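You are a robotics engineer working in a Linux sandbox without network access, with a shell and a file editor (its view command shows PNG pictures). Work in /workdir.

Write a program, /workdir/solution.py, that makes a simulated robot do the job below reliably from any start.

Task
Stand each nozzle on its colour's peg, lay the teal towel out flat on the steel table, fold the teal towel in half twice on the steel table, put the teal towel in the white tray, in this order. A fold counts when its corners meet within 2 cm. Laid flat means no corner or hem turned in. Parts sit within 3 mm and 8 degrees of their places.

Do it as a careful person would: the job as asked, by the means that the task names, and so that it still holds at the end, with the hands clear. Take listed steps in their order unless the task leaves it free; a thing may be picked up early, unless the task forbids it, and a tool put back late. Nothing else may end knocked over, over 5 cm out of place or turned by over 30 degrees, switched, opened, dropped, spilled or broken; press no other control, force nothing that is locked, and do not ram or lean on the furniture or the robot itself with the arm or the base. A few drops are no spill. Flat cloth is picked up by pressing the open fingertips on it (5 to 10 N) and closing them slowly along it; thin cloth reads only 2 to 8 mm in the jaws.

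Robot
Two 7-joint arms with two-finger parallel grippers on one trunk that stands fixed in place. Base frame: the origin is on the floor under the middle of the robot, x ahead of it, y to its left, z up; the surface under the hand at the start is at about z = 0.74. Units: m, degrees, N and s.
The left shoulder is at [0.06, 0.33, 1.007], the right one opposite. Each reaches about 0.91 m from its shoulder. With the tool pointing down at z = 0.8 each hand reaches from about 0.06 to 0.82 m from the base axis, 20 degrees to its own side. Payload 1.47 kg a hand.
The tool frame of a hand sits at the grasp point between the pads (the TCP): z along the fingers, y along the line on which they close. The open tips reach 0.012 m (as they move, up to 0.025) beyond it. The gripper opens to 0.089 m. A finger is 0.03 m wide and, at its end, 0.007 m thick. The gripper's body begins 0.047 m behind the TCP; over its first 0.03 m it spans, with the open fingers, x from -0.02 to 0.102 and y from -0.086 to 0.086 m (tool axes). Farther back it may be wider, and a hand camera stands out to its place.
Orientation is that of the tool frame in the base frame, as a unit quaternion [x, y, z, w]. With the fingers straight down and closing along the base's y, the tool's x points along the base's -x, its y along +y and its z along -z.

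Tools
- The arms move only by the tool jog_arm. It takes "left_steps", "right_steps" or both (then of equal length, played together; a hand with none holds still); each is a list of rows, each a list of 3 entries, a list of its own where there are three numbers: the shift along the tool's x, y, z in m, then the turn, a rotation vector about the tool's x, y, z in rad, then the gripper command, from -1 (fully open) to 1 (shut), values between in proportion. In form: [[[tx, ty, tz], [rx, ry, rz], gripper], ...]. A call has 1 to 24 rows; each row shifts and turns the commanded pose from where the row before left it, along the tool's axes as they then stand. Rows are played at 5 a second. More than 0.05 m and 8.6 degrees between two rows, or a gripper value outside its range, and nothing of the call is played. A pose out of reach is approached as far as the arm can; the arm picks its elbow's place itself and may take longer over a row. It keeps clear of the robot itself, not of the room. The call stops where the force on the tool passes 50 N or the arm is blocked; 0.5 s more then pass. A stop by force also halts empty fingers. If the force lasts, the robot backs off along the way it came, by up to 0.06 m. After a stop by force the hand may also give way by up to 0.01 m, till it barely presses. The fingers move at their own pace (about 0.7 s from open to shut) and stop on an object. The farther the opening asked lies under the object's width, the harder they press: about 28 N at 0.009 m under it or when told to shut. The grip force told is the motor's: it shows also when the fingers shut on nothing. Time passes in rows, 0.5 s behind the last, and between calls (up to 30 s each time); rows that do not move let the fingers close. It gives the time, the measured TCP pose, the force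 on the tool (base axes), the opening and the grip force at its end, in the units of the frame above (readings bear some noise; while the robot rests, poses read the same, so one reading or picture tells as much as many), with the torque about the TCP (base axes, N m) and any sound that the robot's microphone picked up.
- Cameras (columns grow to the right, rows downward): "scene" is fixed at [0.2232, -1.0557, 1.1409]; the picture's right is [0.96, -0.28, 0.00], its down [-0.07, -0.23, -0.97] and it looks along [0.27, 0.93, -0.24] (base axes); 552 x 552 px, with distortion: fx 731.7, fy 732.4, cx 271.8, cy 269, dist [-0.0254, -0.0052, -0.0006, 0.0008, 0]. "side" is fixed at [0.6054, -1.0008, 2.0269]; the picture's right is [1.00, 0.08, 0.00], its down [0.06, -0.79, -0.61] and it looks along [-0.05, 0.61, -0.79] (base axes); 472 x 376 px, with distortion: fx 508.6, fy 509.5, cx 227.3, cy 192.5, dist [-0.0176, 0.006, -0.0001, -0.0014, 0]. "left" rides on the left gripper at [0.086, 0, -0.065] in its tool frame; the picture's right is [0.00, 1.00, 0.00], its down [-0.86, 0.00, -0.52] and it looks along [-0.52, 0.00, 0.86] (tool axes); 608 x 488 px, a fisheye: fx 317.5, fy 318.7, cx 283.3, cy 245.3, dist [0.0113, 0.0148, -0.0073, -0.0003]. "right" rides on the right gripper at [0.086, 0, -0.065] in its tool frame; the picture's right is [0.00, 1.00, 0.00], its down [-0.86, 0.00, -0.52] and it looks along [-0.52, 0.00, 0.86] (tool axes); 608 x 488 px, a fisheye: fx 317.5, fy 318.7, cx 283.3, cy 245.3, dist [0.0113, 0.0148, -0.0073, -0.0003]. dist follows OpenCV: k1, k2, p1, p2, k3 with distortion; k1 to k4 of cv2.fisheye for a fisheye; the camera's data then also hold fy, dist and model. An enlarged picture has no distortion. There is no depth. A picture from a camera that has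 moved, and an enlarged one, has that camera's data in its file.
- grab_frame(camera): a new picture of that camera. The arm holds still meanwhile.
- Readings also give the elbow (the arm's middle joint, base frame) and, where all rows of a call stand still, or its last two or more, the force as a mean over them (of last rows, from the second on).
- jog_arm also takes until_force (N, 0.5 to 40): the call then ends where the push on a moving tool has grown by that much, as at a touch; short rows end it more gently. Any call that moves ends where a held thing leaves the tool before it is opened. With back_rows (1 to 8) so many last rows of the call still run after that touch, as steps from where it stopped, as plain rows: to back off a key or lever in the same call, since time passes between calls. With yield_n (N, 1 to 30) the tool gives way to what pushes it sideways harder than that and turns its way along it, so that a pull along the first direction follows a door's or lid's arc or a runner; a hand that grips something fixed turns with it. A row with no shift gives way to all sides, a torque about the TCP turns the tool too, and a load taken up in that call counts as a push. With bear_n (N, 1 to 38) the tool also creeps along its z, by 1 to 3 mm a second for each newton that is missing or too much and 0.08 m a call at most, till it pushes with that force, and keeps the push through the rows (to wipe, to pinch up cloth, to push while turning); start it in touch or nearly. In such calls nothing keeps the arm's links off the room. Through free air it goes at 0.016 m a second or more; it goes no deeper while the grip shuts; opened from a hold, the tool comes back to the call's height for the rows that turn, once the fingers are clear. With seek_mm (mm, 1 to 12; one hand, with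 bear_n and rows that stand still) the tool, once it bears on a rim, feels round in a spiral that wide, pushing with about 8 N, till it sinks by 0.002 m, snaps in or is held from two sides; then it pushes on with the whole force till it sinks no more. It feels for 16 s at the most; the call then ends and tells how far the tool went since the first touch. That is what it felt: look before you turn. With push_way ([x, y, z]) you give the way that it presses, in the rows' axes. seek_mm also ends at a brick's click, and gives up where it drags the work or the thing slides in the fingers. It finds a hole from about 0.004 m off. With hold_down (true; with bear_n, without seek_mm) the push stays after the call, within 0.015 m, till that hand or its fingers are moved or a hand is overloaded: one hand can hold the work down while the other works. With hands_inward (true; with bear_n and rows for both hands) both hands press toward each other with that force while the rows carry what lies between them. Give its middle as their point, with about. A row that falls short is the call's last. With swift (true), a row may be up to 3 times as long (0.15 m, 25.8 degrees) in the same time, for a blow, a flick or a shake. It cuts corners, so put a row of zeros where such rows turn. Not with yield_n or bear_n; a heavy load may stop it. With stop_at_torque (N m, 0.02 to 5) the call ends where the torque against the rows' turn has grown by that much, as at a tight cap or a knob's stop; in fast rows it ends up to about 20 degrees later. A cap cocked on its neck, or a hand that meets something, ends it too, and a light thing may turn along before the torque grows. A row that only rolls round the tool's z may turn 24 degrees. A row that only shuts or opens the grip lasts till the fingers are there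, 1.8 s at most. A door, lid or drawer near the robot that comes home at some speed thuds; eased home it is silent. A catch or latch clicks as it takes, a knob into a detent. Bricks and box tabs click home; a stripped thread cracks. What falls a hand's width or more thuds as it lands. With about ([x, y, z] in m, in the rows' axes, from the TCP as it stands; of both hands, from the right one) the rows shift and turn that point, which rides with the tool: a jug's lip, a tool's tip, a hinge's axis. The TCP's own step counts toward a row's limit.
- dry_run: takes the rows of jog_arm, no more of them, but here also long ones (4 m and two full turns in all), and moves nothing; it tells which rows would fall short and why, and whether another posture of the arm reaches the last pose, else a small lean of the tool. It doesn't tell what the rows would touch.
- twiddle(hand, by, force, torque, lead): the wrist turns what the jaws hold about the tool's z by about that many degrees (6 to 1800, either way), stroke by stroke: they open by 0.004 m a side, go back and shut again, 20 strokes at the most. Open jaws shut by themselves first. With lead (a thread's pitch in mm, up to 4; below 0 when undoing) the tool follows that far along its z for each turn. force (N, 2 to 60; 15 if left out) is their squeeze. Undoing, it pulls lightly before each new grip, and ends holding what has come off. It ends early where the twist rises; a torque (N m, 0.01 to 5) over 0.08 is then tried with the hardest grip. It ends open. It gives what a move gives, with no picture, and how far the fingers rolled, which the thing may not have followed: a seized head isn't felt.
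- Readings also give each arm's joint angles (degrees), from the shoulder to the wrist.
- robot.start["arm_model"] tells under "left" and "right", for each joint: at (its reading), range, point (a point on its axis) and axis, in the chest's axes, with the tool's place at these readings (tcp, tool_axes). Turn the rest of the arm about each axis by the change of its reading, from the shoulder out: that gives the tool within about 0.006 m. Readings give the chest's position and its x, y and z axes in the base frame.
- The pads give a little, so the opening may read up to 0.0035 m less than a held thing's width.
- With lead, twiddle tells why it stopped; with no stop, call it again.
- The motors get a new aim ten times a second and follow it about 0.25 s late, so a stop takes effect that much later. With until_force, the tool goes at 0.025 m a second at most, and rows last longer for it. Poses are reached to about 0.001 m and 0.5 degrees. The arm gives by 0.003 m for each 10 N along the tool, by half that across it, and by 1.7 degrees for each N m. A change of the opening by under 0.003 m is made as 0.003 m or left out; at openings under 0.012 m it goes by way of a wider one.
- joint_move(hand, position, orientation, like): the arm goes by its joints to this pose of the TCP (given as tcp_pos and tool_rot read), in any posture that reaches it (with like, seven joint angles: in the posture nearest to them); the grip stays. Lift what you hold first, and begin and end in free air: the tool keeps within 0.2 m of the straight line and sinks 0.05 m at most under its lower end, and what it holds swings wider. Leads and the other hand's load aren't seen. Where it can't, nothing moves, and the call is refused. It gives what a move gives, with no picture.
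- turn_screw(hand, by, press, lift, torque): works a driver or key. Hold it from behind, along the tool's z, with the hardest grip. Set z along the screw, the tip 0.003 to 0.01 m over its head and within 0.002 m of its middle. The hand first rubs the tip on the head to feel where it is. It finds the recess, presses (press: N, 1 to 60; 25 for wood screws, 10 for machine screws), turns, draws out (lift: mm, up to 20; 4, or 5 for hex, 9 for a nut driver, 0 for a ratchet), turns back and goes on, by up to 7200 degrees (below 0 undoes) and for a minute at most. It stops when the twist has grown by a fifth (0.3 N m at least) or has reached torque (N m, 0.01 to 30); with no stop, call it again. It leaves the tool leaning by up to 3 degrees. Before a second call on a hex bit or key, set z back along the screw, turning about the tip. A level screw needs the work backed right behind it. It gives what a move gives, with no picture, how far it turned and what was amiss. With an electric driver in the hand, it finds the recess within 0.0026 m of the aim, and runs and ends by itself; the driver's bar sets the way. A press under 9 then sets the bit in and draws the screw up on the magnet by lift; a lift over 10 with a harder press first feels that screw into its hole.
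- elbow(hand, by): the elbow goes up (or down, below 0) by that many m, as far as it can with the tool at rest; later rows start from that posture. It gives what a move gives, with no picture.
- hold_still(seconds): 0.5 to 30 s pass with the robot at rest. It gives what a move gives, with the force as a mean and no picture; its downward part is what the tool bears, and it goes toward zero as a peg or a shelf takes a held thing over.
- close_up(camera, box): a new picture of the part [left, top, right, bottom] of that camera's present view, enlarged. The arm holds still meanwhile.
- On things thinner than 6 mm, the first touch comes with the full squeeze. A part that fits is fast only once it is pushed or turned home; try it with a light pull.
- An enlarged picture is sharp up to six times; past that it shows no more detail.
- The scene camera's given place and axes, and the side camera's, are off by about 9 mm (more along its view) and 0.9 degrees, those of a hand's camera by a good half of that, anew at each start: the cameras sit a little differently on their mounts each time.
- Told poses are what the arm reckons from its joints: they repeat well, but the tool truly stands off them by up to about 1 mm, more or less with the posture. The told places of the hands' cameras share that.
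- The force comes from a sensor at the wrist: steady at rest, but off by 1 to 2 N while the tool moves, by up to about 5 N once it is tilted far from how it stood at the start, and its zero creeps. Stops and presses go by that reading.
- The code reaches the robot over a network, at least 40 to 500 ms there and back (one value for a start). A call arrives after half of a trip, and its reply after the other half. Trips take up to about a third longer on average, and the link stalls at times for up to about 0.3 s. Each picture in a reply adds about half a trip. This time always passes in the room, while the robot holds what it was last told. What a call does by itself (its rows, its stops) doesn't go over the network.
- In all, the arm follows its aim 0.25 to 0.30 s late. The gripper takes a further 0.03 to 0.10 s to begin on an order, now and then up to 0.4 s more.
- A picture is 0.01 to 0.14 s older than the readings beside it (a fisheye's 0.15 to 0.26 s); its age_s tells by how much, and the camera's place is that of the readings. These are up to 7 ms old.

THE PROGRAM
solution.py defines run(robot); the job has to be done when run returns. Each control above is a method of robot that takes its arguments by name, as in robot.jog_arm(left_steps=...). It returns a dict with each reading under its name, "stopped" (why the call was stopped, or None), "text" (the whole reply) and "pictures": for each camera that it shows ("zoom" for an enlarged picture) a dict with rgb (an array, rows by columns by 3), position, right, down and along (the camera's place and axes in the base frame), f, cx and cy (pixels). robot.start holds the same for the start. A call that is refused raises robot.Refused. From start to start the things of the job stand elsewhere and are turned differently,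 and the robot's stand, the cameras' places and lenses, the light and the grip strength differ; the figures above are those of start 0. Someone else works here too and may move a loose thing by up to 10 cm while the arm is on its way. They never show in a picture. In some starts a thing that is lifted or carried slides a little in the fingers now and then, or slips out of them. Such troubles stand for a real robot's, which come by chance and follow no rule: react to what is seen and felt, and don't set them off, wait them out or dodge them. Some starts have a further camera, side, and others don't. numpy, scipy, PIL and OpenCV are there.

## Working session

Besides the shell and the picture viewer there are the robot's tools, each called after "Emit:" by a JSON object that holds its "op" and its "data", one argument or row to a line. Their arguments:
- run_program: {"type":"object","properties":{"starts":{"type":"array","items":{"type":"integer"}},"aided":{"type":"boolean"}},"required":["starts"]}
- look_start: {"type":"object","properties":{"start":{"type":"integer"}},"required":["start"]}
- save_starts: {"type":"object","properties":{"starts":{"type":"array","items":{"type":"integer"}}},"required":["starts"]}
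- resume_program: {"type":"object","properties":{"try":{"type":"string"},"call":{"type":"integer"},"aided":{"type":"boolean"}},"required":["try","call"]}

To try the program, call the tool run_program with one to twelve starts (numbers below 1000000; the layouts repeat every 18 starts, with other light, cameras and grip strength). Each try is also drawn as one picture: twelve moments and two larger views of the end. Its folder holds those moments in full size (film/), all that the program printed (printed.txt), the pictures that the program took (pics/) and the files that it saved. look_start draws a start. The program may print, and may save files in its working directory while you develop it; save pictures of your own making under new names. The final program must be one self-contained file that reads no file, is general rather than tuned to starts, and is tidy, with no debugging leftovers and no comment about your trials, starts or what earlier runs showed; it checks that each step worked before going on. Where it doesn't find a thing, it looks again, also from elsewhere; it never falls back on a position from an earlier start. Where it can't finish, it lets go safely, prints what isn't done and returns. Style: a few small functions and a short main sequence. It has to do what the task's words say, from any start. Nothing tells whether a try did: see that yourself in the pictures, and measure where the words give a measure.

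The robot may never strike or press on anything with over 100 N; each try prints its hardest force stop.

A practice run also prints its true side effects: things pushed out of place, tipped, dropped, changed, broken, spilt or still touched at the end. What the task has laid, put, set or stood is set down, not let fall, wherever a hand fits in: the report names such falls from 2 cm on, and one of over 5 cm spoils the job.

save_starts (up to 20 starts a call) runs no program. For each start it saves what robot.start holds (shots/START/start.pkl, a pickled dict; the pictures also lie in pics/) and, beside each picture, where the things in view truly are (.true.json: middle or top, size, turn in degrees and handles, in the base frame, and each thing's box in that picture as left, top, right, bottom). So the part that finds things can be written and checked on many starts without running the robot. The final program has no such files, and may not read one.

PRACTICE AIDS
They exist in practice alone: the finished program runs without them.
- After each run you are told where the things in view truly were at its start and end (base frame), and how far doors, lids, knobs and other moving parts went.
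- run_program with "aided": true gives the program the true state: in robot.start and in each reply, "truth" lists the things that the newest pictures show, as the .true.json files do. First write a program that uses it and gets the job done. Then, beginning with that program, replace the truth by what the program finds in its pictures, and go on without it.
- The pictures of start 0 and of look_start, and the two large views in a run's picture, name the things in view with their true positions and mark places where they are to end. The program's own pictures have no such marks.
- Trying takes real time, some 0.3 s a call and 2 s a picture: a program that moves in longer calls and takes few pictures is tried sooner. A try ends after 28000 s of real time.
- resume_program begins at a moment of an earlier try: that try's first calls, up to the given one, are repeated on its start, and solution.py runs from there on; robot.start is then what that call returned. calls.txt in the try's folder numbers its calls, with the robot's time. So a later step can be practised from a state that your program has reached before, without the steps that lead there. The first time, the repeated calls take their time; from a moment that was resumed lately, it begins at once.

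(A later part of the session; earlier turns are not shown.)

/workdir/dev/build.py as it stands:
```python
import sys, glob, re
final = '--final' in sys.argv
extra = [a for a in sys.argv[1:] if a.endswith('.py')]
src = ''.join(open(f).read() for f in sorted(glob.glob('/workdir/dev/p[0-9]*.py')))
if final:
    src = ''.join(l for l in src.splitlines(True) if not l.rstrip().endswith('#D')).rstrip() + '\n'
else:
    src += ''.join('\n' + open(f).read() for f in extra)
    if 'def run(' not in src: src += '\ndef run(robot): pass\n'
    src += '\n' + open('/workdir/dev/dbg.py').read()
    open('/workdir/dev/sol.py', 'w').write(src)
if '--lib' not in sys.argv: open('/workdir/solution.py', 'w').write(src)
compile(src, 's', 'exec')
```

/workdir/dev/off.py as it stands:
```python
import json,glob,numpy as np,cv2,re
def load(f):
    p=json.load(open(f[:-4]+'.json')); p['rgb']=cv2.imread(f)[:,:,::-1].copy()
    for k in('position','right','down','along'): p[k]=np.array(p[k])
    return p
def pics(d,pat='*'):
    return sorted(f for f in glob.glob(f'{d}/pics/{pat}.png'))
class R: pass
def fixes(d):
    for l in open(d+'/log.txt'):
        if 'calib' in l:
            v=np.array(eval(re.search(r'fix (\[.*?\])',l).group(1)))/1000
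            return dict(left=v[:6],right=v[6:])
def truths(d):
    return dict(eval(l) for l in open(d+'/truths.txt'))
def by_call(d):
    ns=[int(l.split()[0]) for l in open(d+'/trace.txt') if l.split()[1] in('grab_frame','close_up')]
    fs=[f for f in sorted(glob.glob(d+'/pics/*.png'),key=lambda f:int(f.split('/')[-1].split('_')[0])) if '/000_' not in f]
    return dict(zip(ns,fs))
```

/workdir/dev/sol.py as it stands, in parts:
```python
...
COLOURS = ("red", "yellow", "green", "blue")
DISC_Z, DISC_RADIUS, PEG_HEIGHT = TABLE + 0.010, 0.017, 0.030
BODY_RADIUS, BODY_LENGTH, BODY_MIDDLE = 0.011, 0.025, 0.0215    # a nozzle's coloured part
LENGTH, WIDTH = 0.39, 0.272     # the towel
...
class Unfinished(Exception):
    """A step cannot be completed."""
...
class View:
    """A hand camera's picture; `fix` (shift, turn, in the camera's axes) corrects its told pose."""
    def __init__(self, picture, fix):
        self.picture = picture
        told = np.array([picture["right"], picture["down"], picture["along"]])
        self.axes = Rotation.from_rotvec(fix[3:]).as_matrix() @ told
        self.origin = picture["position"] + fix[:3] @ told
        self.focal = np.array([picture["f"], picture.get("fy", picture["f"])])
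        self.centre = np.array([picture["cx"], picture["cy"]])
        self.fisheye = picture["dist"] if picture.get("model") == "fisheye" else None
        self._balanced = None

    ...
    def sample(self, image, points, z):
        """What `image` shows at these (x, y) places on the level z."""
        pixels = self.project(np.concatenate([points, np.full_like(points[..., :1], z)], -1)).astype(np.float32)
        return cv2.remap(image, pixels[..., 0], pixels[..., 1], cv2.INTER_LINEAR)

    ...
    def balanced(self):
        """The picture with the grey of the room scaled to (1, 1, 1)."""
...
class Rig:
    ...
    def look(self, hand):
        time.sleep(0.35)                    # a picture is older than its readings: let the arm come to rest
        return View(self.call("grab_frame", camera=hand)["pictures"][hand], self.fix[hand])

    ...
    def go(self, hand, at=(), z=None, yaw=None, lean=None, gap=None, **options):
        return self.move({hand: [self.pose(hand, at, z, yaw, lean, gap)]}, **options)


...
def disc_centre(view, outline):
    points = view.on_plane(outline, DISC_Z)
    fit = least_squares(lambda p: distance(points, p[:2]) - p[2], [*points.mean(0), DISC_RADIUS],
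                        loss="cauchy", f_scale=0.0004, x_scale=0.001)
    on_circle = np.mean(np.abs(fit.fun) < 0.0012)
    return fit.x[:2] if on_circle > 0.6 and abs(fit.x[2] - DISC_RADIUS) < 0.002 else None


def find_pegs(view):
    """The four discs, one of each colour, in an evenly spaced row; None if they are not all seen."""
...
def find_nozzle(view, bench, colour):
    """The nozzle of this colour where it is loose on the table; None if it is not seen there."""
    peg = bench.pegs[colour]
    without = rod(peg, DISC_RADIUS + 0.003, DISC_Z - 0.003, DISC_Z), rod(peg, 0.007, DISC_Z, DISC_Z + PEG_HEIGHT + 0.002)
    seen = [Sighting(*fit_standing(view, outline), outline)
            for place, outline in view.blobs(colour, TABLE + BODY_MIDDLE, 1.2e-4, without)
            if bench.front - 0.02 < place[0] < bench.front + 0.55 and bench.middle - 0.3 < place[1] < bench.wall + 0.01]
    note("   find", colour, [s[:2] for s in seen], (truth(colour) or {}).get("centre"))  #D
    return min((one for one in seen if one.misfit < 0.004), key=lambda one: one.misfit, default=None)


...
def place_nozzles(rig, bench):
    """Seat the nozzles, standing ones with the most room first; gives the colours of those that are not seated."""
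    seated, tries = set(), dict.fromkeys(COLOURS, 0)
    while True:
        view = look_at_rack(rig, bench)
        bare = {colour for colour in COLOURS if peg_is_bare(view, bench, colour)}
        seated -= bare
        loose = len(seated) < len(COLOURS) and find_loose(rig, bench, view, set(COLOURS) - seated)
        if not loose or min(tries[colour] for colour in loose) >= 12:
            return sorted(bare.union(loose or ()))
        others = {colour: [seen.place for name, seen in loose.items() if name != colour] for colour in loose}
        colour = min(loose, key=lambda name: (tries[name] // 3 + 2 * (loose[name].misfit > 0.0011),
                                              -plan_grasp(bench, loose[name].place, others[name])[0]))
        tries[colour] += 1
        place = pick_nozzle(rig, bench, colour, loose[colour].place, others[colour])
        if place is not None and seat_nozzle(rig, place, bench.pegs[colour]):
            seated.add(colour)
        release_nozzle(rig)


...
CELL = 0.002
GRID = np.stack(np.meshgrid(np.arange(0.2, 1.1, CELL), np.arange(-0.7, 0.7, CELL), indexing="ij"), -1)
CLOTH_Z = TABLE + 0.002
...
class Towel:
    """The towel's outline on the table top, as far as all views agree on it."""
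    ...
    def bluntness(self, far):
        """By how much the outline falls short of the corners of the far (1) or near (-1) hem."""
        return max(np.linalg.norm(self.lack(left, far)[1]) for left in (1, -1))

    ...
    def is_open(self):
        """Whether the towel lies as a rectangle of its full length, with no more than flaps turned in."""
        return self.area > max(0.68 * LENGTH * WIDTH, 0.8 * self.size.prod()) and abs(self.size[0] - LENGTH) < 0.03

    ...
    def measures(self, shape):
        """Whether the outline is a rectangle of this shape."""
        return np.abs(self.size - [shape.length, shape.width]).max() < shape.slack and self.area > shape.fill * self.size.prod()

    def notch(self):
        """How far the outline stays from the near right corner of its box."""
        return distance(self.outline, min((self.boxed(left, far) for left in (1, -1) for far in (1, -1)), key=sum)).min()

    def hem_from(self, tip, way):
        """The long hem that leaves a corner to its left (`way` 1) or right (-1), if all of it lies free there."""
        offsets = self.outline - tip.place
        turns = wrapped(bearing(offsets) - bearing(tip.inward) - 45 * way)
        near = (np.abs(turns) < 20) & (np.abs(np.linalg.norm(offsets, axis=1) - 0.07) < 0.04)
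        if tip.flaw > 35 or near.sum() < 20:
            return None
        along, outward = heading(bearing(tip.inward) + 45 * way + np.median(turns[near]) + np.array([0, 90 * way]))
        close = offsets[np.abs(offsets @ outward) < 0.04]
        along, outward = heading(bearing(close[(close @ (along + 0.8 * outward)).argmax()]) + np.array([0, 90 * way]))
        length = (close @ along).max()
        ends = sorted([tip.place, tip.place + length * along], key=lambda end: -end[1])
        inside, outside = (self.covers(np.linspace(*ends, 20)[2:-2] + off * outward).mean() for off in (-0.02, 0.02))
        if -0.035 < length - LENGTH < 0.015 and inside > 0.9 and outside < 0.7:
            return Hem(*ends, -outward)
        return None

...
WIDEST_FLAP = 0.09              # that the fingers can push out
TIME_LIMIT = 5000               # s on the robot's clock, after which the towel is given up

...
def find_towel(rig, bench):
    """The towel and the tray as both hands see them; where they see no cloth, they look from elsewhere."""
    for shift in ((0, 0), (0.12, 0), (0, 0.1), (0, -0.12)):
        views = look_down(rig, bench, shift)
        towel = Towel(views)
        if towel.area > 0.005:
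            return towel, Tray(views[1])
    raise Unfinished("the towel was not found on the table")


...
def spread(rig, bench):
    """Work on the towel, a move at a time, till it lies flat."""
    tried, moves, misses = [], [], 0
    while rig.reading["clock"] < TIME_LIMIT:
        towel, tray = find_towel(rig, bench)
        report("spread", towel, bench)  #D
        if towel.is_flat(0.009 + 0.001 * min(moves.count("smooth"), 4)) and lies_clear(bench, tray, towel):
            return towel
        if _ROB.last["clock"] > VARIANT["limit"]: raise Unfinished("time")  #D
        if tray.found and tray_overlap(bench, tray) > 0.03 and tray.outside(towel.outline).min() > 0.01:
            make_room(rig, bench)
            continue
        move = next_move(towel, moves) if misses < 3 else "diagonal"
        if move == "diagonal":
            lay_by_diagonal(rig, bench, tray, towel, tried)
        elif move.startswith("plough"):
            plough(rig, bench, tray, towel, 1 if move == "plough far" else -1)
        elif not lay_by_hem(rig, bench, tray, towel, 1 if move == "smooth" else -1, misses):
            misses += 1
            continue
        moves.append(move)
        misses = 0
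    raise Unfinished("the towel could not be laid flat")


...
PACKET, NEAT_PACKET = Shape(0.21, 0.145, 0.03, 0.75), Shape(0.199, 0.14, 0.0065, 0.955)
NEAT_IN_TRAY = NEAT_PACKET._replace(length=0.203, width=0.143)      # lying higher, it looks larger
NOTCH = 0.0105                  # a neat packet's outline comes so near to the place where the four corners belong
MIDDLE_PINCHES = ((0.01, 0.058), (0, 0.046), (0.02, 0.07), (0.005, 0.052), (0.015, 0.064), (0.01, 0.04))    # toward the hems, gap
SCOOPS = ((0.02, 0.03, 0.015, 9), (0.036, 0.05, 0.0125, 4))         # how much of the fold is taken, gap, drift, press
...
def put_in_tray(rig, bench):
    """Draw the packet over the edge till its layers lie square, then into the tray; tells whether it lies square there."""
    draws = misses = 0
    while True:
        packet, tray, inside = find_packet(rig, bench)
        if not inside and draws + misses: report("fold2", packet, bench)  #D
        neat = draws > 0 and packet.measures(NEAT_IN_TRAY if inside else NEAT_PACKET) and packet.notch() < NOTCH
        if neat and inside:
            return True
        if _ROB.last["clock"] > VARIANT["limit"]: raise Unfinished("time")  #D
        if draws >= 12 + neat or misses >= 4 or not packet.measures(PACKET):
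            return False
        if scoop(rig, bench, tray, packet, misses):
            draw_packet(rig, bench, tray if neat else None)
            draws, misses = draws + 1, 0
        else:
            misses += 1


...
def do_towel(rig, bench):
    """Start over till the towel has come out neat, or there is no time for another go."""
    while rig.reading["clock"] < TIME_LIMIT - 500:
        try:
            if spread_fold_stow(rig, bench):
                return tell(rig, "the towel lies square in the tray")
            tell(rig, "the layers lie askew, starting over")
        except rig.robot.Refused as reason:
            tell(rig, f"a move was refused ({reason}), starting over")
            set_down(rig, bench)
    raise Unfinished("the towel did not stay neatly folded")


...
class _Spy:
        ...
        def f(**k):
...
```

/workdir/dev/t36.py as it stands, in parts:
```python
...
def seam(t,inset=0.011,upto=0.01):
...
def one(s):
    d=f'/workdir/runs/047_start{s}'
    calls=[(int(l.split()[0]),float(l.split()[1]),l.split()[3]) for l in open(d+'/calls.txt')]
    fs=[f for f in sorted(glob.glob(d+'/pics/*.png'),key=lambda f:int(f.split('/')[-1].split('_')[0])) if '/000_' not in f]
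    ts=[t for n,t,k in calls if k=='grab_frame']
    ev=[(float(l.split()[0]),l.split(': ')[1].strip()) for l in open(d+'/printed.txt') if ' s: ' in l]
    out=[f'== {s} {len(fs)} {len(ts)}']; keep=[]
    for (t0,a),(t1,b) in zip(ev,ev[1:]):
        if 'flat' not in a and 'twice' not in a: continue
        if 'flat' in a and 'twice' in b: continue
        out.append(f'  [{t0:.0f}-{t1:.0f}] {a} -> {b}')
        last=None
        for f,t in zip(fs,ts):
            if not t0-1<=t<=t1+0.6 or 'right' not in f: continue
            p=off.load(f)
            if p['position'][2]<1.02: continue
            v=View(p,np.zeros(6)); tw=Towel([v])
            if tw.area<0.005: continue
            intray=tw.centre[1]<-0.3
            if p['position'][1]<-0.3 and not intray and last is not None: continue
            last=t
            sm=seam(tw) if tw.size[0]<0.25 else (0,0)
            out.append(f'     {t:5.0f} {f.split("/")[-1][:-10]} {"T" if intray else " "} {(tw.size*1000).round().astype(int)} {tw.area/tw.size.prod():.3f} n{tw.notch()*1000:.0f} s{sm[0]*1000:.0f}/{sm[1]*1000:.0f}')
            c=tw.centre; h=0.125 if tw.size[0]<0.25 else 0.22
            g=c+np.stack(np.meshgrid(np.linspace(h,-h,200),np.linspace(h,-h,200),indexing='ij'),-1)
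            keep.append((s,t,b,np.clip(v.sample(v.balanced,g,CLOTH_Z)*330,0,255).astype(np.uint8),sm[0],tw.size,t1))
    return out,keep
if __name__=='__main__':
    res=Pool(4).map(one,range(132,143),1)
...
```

View /workdir/pics/v.png

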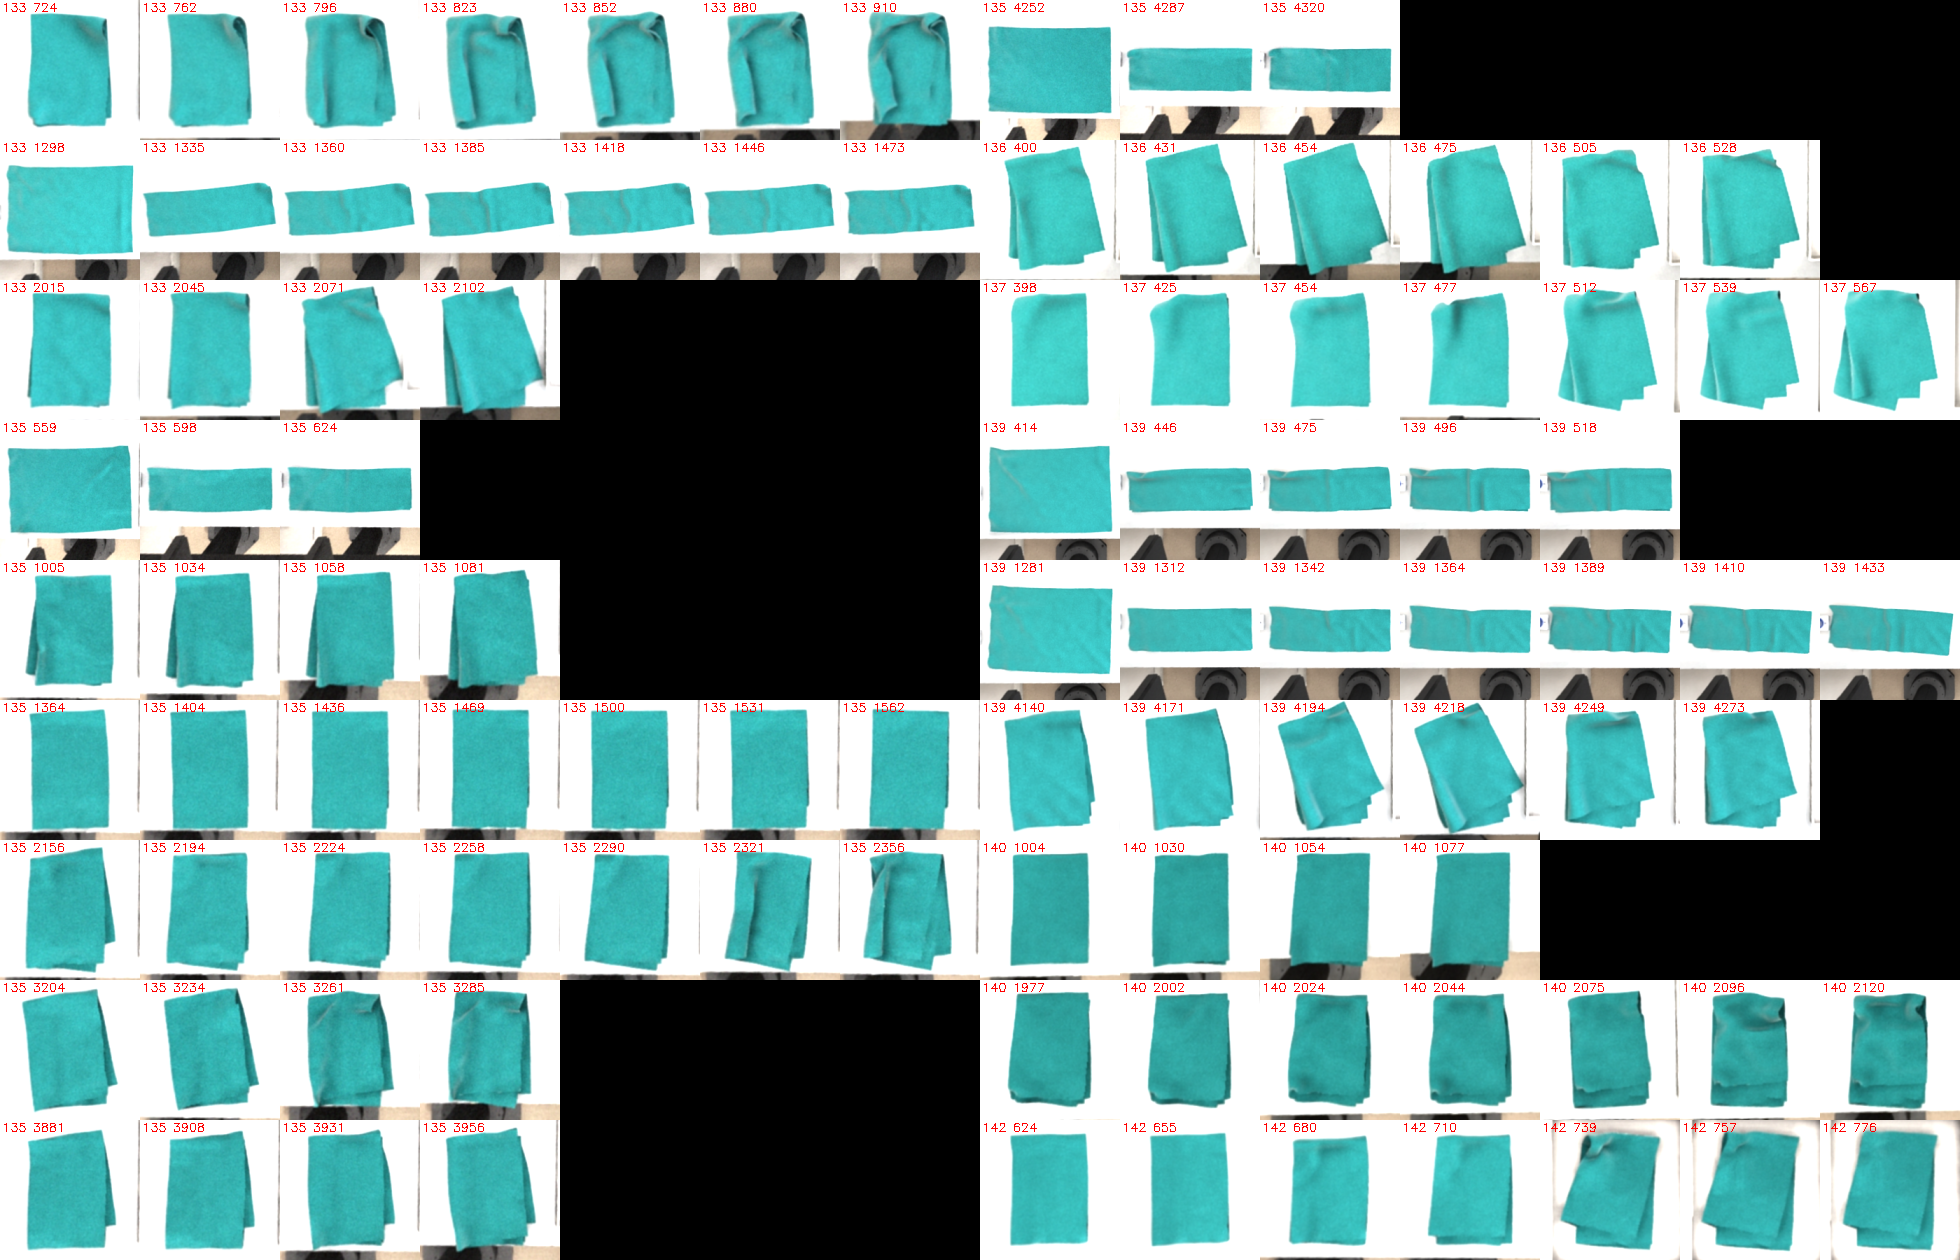

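```bash
cd /workdir/dev && cat > t37.py <<'E'
import off, glob, cv2, numpy as np, sys
from sol import *
from multiprocessing import Pool
cv2.setNumThreads(1)
def one(a):
    s,t0,t1=a
    d=f'/workdir/runs/047_start{s}'
    calls=[(int(l.split()[0]),float(l.split()[1]),l.split()[3]) for l in open(d+'/calls.txt')]
    fs=[f for f in sorted(glob.glob(d+'/pics/*.png'),key=lambda f:int(f.split('/')[-1].split('_')[0])) if '/000_' not in f]
    ts=[t for n,t,k in calls if k=='grab_frame']; out=[]
    for i in range(1,len(fs)):
        if not t0<=ts[i]<=t1 or 'right' not in fs[i] or 'left' not in fs[i-1]: continue
        p=off.load(fs[i])
        if p['position'][2]<1.1: continue
        vs=[View(off.load(fs[i-1]),np.zeros(6)),View(p,np.zeros(6))]; tw=Towel(vs)
        c=np.array([p['position'][0]-0.0,p['position'][1]+0.165]); c[0]+=0.02
        g=c+np.stack(np.meshgrid(np.linspace(0.2,-0.2,128),np.linspace(0.28,-0.28,178),indexing='ij'),-1)
        im=np.clip(vs[1].sample(vs[1].balanced,g,CLOTH_Z)*230,0,255).astype(np.uint8)
        txt=f'{s} {ts[i]:.0f}'
        if tw.is_open(): txt+=f' b{tw.bluntness(1)*1000:.0f},{tw.bluntness(-1)*1000:.0f} a{tw.area/LENGTH/WIDTH:.2f}'
        cv2.putText(im,txt,(2,11),0,0.38,(255,0,0),1); out.append(im)
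    return out
if __name__=='__main__':
    res=Pool(2).map(one,[(139,2096,4016),(140,2995,4706)],1)
    ims=[]
    for r in res: ims+=r+[r[0]*0]*(-len(r)%11)
    cv2.imwrite('/workdir/pics/v.png',np.vstack([np.hstack(ims[i:i+11]) for i in range(0,len(ims),11)])[...,::-1])
E
timeout 200 python t37.py
```

```text
(no output)
```

View /workdir/pics/v.png

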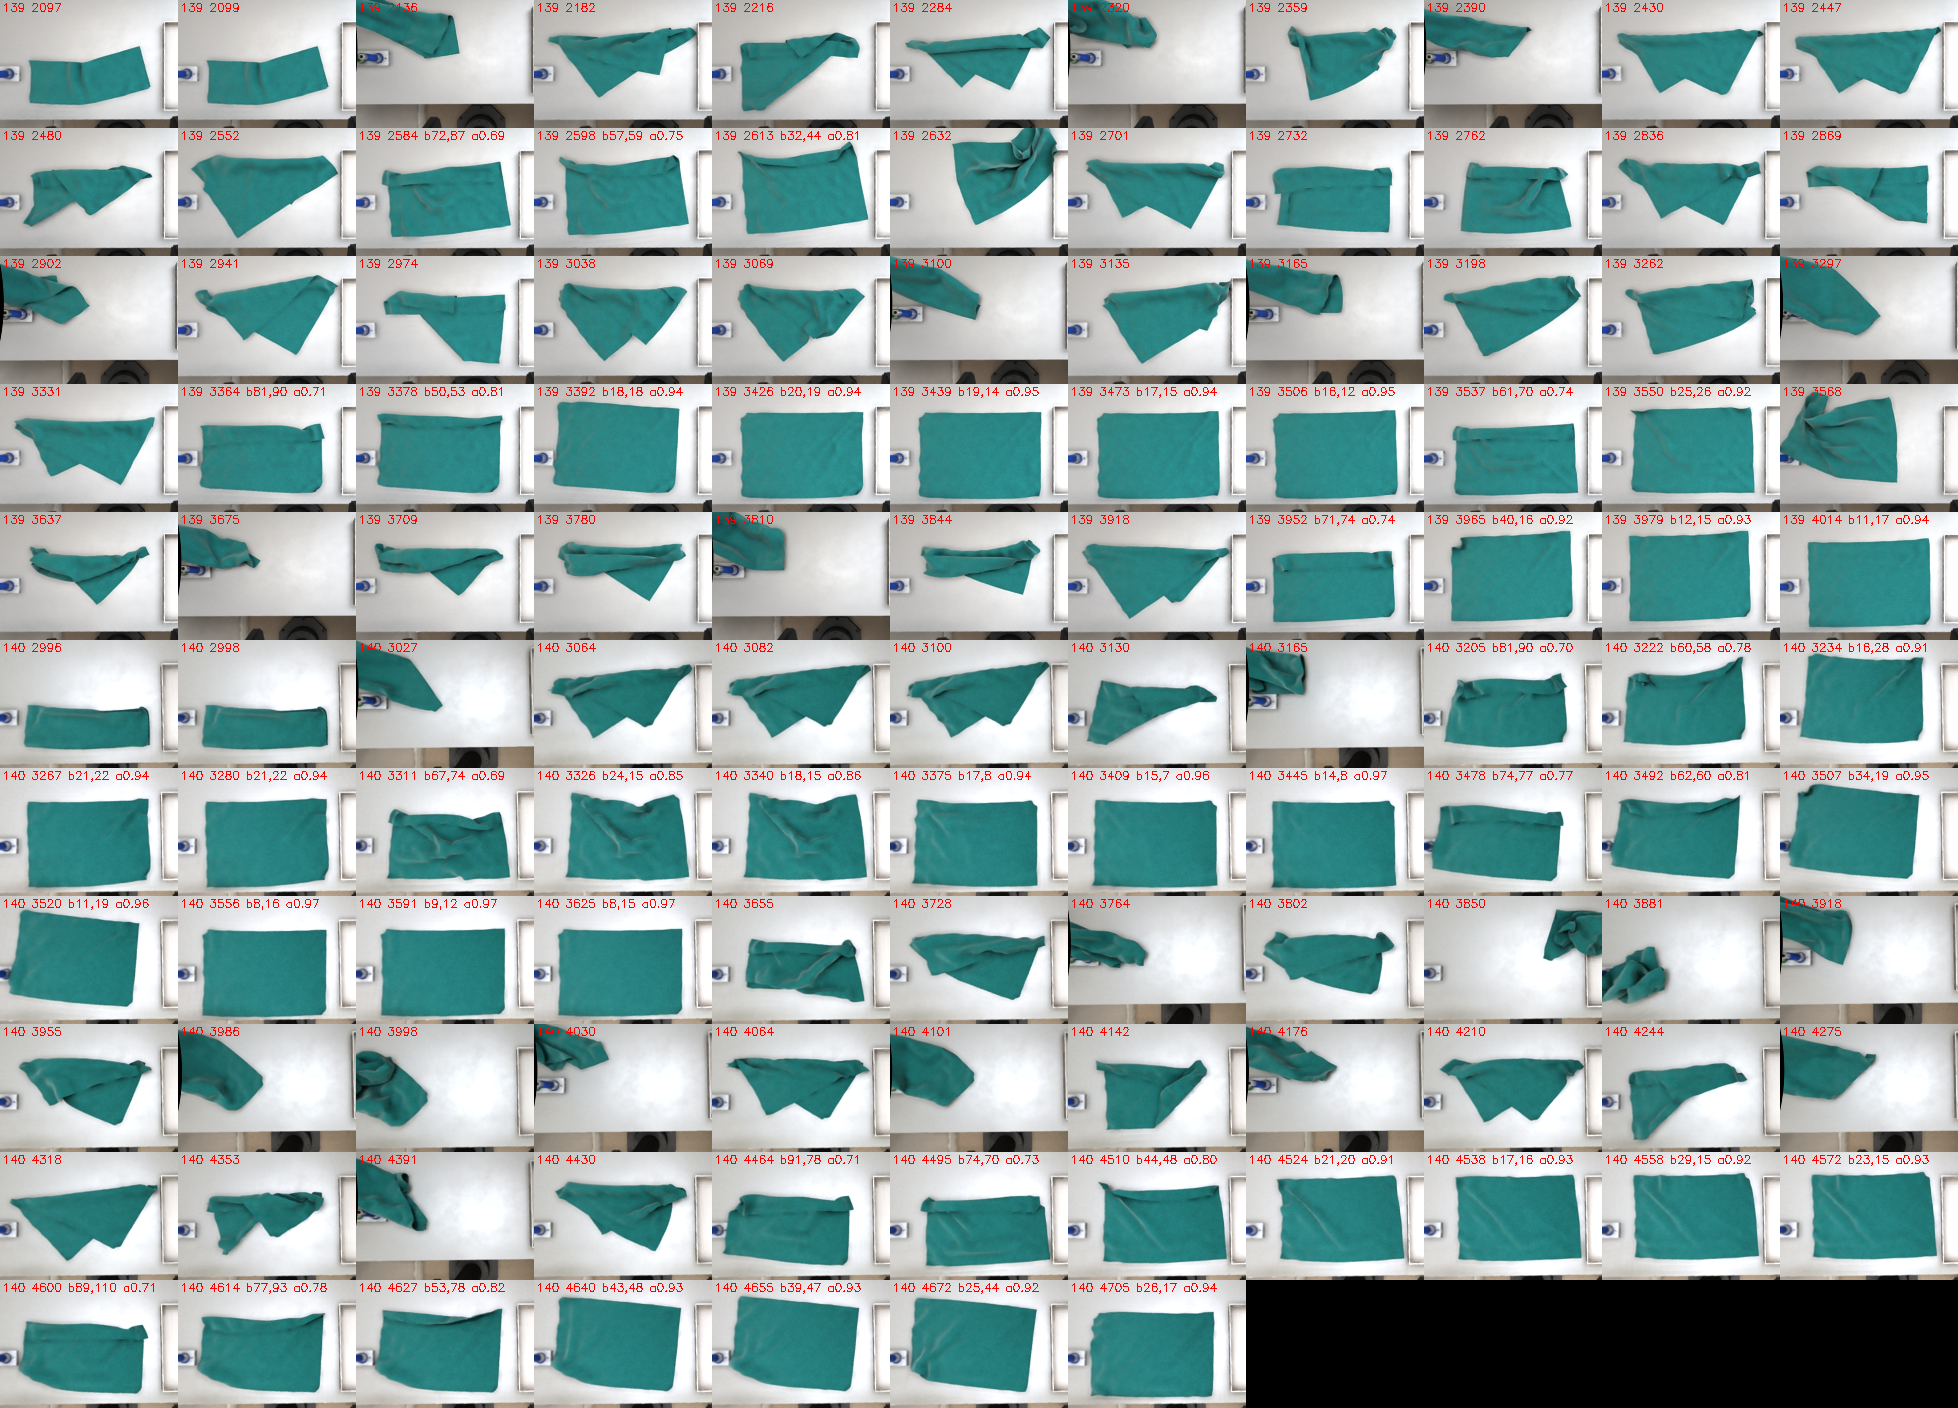

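```bash
cd /workdir/dev && grep -n "#D" p7_spread.py p8_fold.py p9_main.py | cut -c1-140; python - <<'E'
def sub(f,a,b):
    s=open(f).read(); assert s.count(a)==1,(f,a); open(f,'w').write(s.replace(a,b))
sub('p0_head.py',"TABLE + 0.010, 0.017, 0.030","TABLE + 0.010, 0.016, 0.030")
sub('p3_survey.py',"abs(fit.x[2] - DISC_RADIUS) < 0.002","abs(fit.x[2] - DISC_RADIUS) < 0.003")
sub('p4_nozzles.py',"DISC_RADIUS + 0.003","DISC_RADIUS + 0.004")
sub('p5_see.py','''    def hem_from(self, tip, way):''','''    def seam(self):
        """How sharp an edge shows on the near half of the top, as that of a flap or of a layer that falls short."""
        view = self.views[-1]
        level = np.log(view.sample(view.balanced[..., 1:].mean(-1), GRID, CLOTH_Z) + 0.01)
        inner = (ndimage.distance_transform_edt(self.mask) * CELL > 0.011) & (GRID[..., 0] < self.centre[0] + 0.01)
        return np.percentile(ndimage.gaussian_gradient_magnitude(level, 1)[inner], 97)

    def hem_from(self, tip, way):''')
sub('p7_spread.py',"TIME_LIMIT = 5000 ","TIME_LIMIT = 7200 ")
sub('p7_spread.py','''    for shift in ((0, 0), (0.12, 0), (0, 0.1), (0, -0.12)):
''','''    if rig.reading["clock"] > TIME_LIMIT:
        raise Unfinished("the time for the towel is used up")
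    for shift in ((0, 0), (0.12, 0), (0, 0.1), (0, -0.12)):
''')
sub('p7_spread.py','''    while rig.reading["clock"] < TIME_LIMIT:
''','''    while True:
''')
sub('p7_spread.py','''    raise Unfinished("the towel could not be laid flat")
''','')
sub('p9_main.py','''    """Start over till the towel has come out neat, or there is no time for another go."""
    while rig.reading["clock"] < TIME_LIMIT - 500:
''','''    """Start over till the towel has come out neat."""
    while True:
''')
sub('p9_main.py','''    raise Unfinished("the towel did not stay neatly folded")
''','')
sub('p8_fold.py','''MIDDLE_PINCHES =''','''SEAM = 0.04                     # and its top shows no sharper edge than this
MIDDLE_PINCHES =''')
sub('p8_fold.py','''        neat = draws > 0 and packet.measures(NEAT_IN_TRAY if inside else NEAT_PACKET) and packet.notch() < NOTCH
''','''        neat = (draws > 0 and packet.measures(NEAT_IN_TRAY if inside else NEAT_PACKET)
                and packet.notch() < NOTCH and packet.seam() < SEAM)
''')
sub('p8_fold.py',"draws >= 12 + neat","draws >= 7 + neat")
E
python build.py --lib && cat > t38.py <<'E'
import off, glob, pickle, numpy as np
from sol import *
for kind,d,n,c,vs in pickle.load(open('packets.pkl','rb')):
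    t=Towel([View(p,f) for p,f in vs]); e=np.linalg.norm(c[:,None]-c[None],axis=-1).max()
    if t.measures(NEAT_IN_TRAY if kind=='END' else NEAT_PACKET) and t.notch()<NOTCH: print(f'{kind[0]} e{e*1000:.0f} s{t.seam()*1000:.0f}',end=' | ')
print()
for s in (134,136,132,133,135,137,138,140,141,142):
    fs=sorted(glob.glob(f'/workdir/runs/047_start{s}/pics/*_right.png'),key=lambda f:int(f.split('/')[-1].split('_')[0]))
    print(s,[round(1000*Towel([View(off.load(f),np.zeros(6))]).seam()) for f in fs[-2:]],end='; ')
print()
n=0
for f in glob.glob('/workdir/shots/*/start.pkl'):
    n+=1
    if find_pegs(View(pickle.load(open(f,'rb'))['pictures']['left'],np.zeros(6))) is None: print('no pegs at first sight',f)
print(n,'starts')
print([find_pegs(View(off.load(f),np.zeros(6))) is not None for f in sorted(glob.glob('/workdir/runs/047_start143/pics/*_left.png'))])
E
timeout 200 python t38.py
```

```text
p7_spread.py:47:        plan_image("next", towel, bench, [tip.place] if tip else [])  #D
p7_spread.py:48:        note("next", hand, tip, tip and distance(tip.place, anchor), tip and true_index(tip.place))  #D
p7_spread.py:62:        note("taut", span_of(rig), least, rig.force("left"), rig.force("right"), rig.width("left"), rig.width("right"))  #D
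p7_spread.py:70:    note("LOST", span_of(rig), rig.width("left"), rig.width("right"))  #D
p7_spread.py:78:    note("first", first, tip, true_index(tip.place))  #D
p7_spread.py:111:    note("hem", far, grips and [true_index(g.place) for g in grips.values()])  #D
p7_spread.py:148:    note("plough", far, strokes)  #D
p7_spread.py:153:        note("  pinned", [rig.force(hand) for hand in strokes])  #D
p7_spread.py:156:        note("  ploughed", [rig.force(hand) for hand in strokes])  #D
p7_spread.py:206:        report("spread", towel, bench)  #D
p7_spread.py:209:        if _ROB.last["clock"] > VARIANT["limit"]: raise Unfinished("time")  #D
p8_fold.py:28:    note("  drawn", [rig.width(hand) for hand in ends])  #D
p8_fold.py:73:            report("fold1" if fold is fold_lengthwise else "fold2", towel, bench)  #D
p8_fold.py:86:    if inside: report("end", packet, bench)  #D
p8_fold.py:95:    note("scoop", depth, gap)  #D
p8_fold.py:106:        if not inside and draws + misses: report("fold2", packet, bench)  #D
p8_fold.py:110:        if _ROB.last["clock"] > VARIANT["limit"]: raise Unfinished("time")  #D
p9_main.py:39:    choose_variant(robot)  #D
E e20 s14 | E e12 s19 | F e12 s15 | E e7 s18 | E e23 s13 | F e11 s16 | E e19 s23 | E e10 s13 | F e14 s21 | F e16 s19 | F e6 s12 | F e7 s12 | F e12 s14 | F e10 s14 | F e17 s16 | F e12 s14 | F e16 s16 | E e12 s16 | F e10 s16 | F e6 s17 | E e5 s17 | F e10 s13 | E e7 s13 | F e14 s14 | F e10 s14 | E e10 s15 | F e9 s18 | E e12 s17 | F e8 s21 | E e8 s22 | F e7 s14 | E e5 s14 | F e16 s16 | E e17 s19 | F e9 s14 | E e7 s15 | F e17 s14 | E e18 s15 | F e17 s15 | F e16 s17 | F e16 s16 | F e17 s14 | F e13 s13 | 
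134 [92, 93]; 136 [84, 86]; 132 [13, 13]; 133 [17, 18]; 135 [22, 22]; 137 [15, 16]; 138 [15, 15]; 140 [14, 13]; 141 [18, 19]; 142 [17, 16]; 
18 starts
[True, True, True, True, False]
```

Emit:
{"op": "save_starts", "data": {
  "starts": [300,301,302,303,304,305,306,307,308,309,310,311,312,313,314,315,316,317,318,319]
}}

```text
shots/300: start.pkl, pics/000_scene.true.json, pics/000_right.true.json, pics/000_left.true.json, pics/000_side.true.json
shots/301: start.pkl, pics/000_scene.true.json, pics/000_right.true.json, pics/000_left.true.json, pics/000_side.true.json
shots/302: start.pkl, pics/000_scene.true.json, pics/000_right.true.json, pics/000_left.true.json, pics/000_side.true.json
shots/303: start.pkl, pics/000_scene.true.json, pics/000_right.true.json, pics/000_left.true.json, pics/000_side.true.json
shots/304: start.pkl, pics/000_scene.true.json, pics/000_right.true.json, pics/000_left.true.json, pics/000_side.true.json
shots/305: start.pkl, pics/000_scene.true.json, pics/000_right.true.json, pics/000_left.true.json, pics/000_side.true.json
shots/306: start.pkl, pics/000_scene.true.json, pics/000_right.true.json, pics/000_left.true.json, pics/000_side.true.json
shots/307: start.pkl, pics/000_scene.true.json, pics/000_right.true.json, pics/000_left.true.json, pics/000_side.true.json
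shots/308: start.pkl, pics/000_scene.true.json, pics/000_right.true.json, pics/000_left.true.json, pics/000_side.true.json
shots/309: start.pkl, pics/000_scene.true.json, pics/000_right.true.json, pics/000_left.true.json, pics/000_side.true.json
shots/310: start.pkl, pics/000_scene.true.json, pics/000_right.true.json, pics/000_left.true.json, pics/000_side.true.json
shots/311: start.pkl, pics/000_scene.true.json, pics/000_right.true.json, pics/000_left.true.json, pics/000_side.true.json
shots/312: start.pkl, pics/000_scene.true.json, pics/000_right.true.json, pics/000_left.true.json, pics/000_side.true.json
shots/313: start.pkl, pics/000_scene.true.json, pics/000_right.true.json, pics/000_left.true.json, pics/000_side.true.json
shots/314: start.pkl, pics/000_scene.true.json, pics/000_right.true.json, pics/000_left.true.json, pics/000_side.true.json
shots/315: start.pkl, pics/000_scene.true.json, pics/000_right.true.json, pics/000_left.true.json, pics/000_side.true.json
shots/316: start.pkl, pics/000_scene.true.json, pics/000_right.true.json, pics/000_left.true.json, pics/000_side.true.json
shots/317: start.pkl, pics/000_scene.true.json, pics/000_right.true.json, pics/000_left.true.json, pics/000_side.true.json
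shots/318: start.pkl, pics/000_scene.true.json, pics/000_right.true.json, pics/000_left.true.json, pics/000_side.true.json
shots/319: start.pkl, pics/000_scene.true.json, pics/000_right.true.json, pics/000_left.true.json, pics/000_side.true.json
```

```bash
cd /workdir/dev && timeout 200 python fake.py "[heap,heap,tri,tri,flat,strip,packet,packet,intray]" 1; timeout 100 python - <<'E'
import glob,pickle,numpy as np
from sol import *
for f in sorted(glob.glob('/workdir/shots/3??/start.pkl')):
    p=find_pegs(View(pickle.load(open(f,'rb'))['pictures']['left'],np.zeros(6)))
    print(f.split('/')[-2], None if p is None else p.mean(0).round(3),end='; ')
E
```

```text
[124 0s]   rim 0.0037 [0.0,0.0,0.0] [-0.0,0.0]
    0 s: nozzles on their pegs
    0 s: the towel lies flat
    0 s: the towel is folded twice
    0 s: the towel lies square in the tray
{'left': array([  0.473,  38.039,  21.219, 140.708]), 'right': array([  0.471,  50.772,  62.468, 129.291])} reposes [3, 1] calls 129
300 [0.537 0.262]; 301 [0.583 0.307]; 302 [0.435 0.256]; 303 [0.587 0.306]; 304 [0.533 0.244]; 305 [0.638 0.357]; 306 [0.587 0.254]; 307 [0.587 0.252]; 308 [0.54  0.353]; 309 [0.534 0.251]; 310 [0.542 0.252]; 311 [0.489 0.263]; 312 [0.526 0.262]; 313 [0.484 0.307]; 314 [0.495 0.303]; 315 [0.443 0.256]; 316 [0.452 0.254]; 317 [0.581 0.3  ]; 318 [0.534 0.249]; 319 [0.585 0.307]; 
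```

```bash
cd /workdir/dev && python build.py --final && cp /workdir/solution.py final_v2.py && sed -i 's/^TIME_LIMIT = 7200 /TIME_LIMIT = 1000 /' /workdir/solution.py && diff final_v2.py /workdir/solution.py; diff final_v1.py final_v2.py
```

```text
1027c1027
< TIME_LIMIT = 7200               # s on the robot's clock, after which the towel is given up
---
> TIME_LIMIT = 1000               # s on the robot's clock, after which the towel is given up
27c27
< DISC_Z, DISC_RADIUS, PEG_HEIGHT = TABLE + 0.010, 0.017, 0.030
---
> DISC_Z, DISC_RADIUS, PEG_HEIGHT = TABLE + 0.010, 0.016, 0.030
348c348
<     return fit.x[:2] if on_circle > 0.6 and abs(fit.x[2] - DISC_RADIUS) < 0.002 else None
---
>     return fit.x[:2] if on_circle > 0.6 and abs(fit.x[2] - DISC_RADIUS) < 0.003 else None
482c482
<     without = rod(peg, DISC_RADIUS + 0.003, DISC_Z - 0.003, DISC_Z), rod(peg, 0.007, DISC_Z, DISC_Z + PEG_HEIGHT + 0.002)
---
>     without = rod(peg, DISC_RADIUS + 0.004, DISC_Z - 0.003, DISC_Z), rod(peg, 0.007, DISC_Z, DISC_Z + PEG_HEIGHT + 0.002)
785a786,792
>     def seam(self):
>         """How sharp an edge shows on the near half of the top, as that of a flap or of a layer that falls short."""
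>         view = self.views[-1]
>         level = np.log(view.sample(view.balanced[..., 1:].mean(-1), GRID, CLOTH_Z) + 0.01)
>         inner = (ndimage.distance_transform_edt(self.mask) * CELL > 0.011) & (GRID[..., 0] < self.centre[0] + 0.01)
>         return np.percentile(ndimage.gaussian_gradient_magnitude(level, 1)[inner], 97)
> 
1020c1027
< TIME_LIMIT = 5000               # s on the robot's clock, after which the towel is given up
---
> TIME_LIMIT = 7200               # s on the robot's clock, after which the towel is given up
1171a1179,1180
>     if rig.reading["clock"] > TIME_LIMIT:
>         raise Unfinished("the time for the towel is used up")
1207c1216
<     while rig.reading["clock"] < TIME_LIMIT:
---
>     while True:
1224d1232
<     raise Unfinished("the towel could not be laid flat")
1236a1245
> SEAM = 0.04                     # and its top shows no sharper edge than this
1328c1337,1338
<         neat = draws > 0 and packet.measures(NEAT_IN_TRAY if inside else NEAT_PACKET) and packet.notch() < NOTCH
---
>         neat = (draws > 0 and packet.measures(NEAT_IN_TRAY if inside else NEAT_PACKET)
>                 and packet.notch() < NOTCH and packet.seam() < SEAM)
1331c1341
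<         if draws >= 12 + neat or misses >= 4 or not packet.measures(PACKET):
---
>         if draws >= 7 + neat or misses >= 4 or not packet.measures(PACKET):
1357,1358c1367,1368
<     """Start over till the towel has come out neat, or there is no time for another go."""
<     while rig.reading["clock"] < TIME_LIMIT - 500:
---
>     """Start over till the towel has come out neat."""
>     while True:
1366d1375
<     raise Unfinished("the towel did not stay neatly folded")
```

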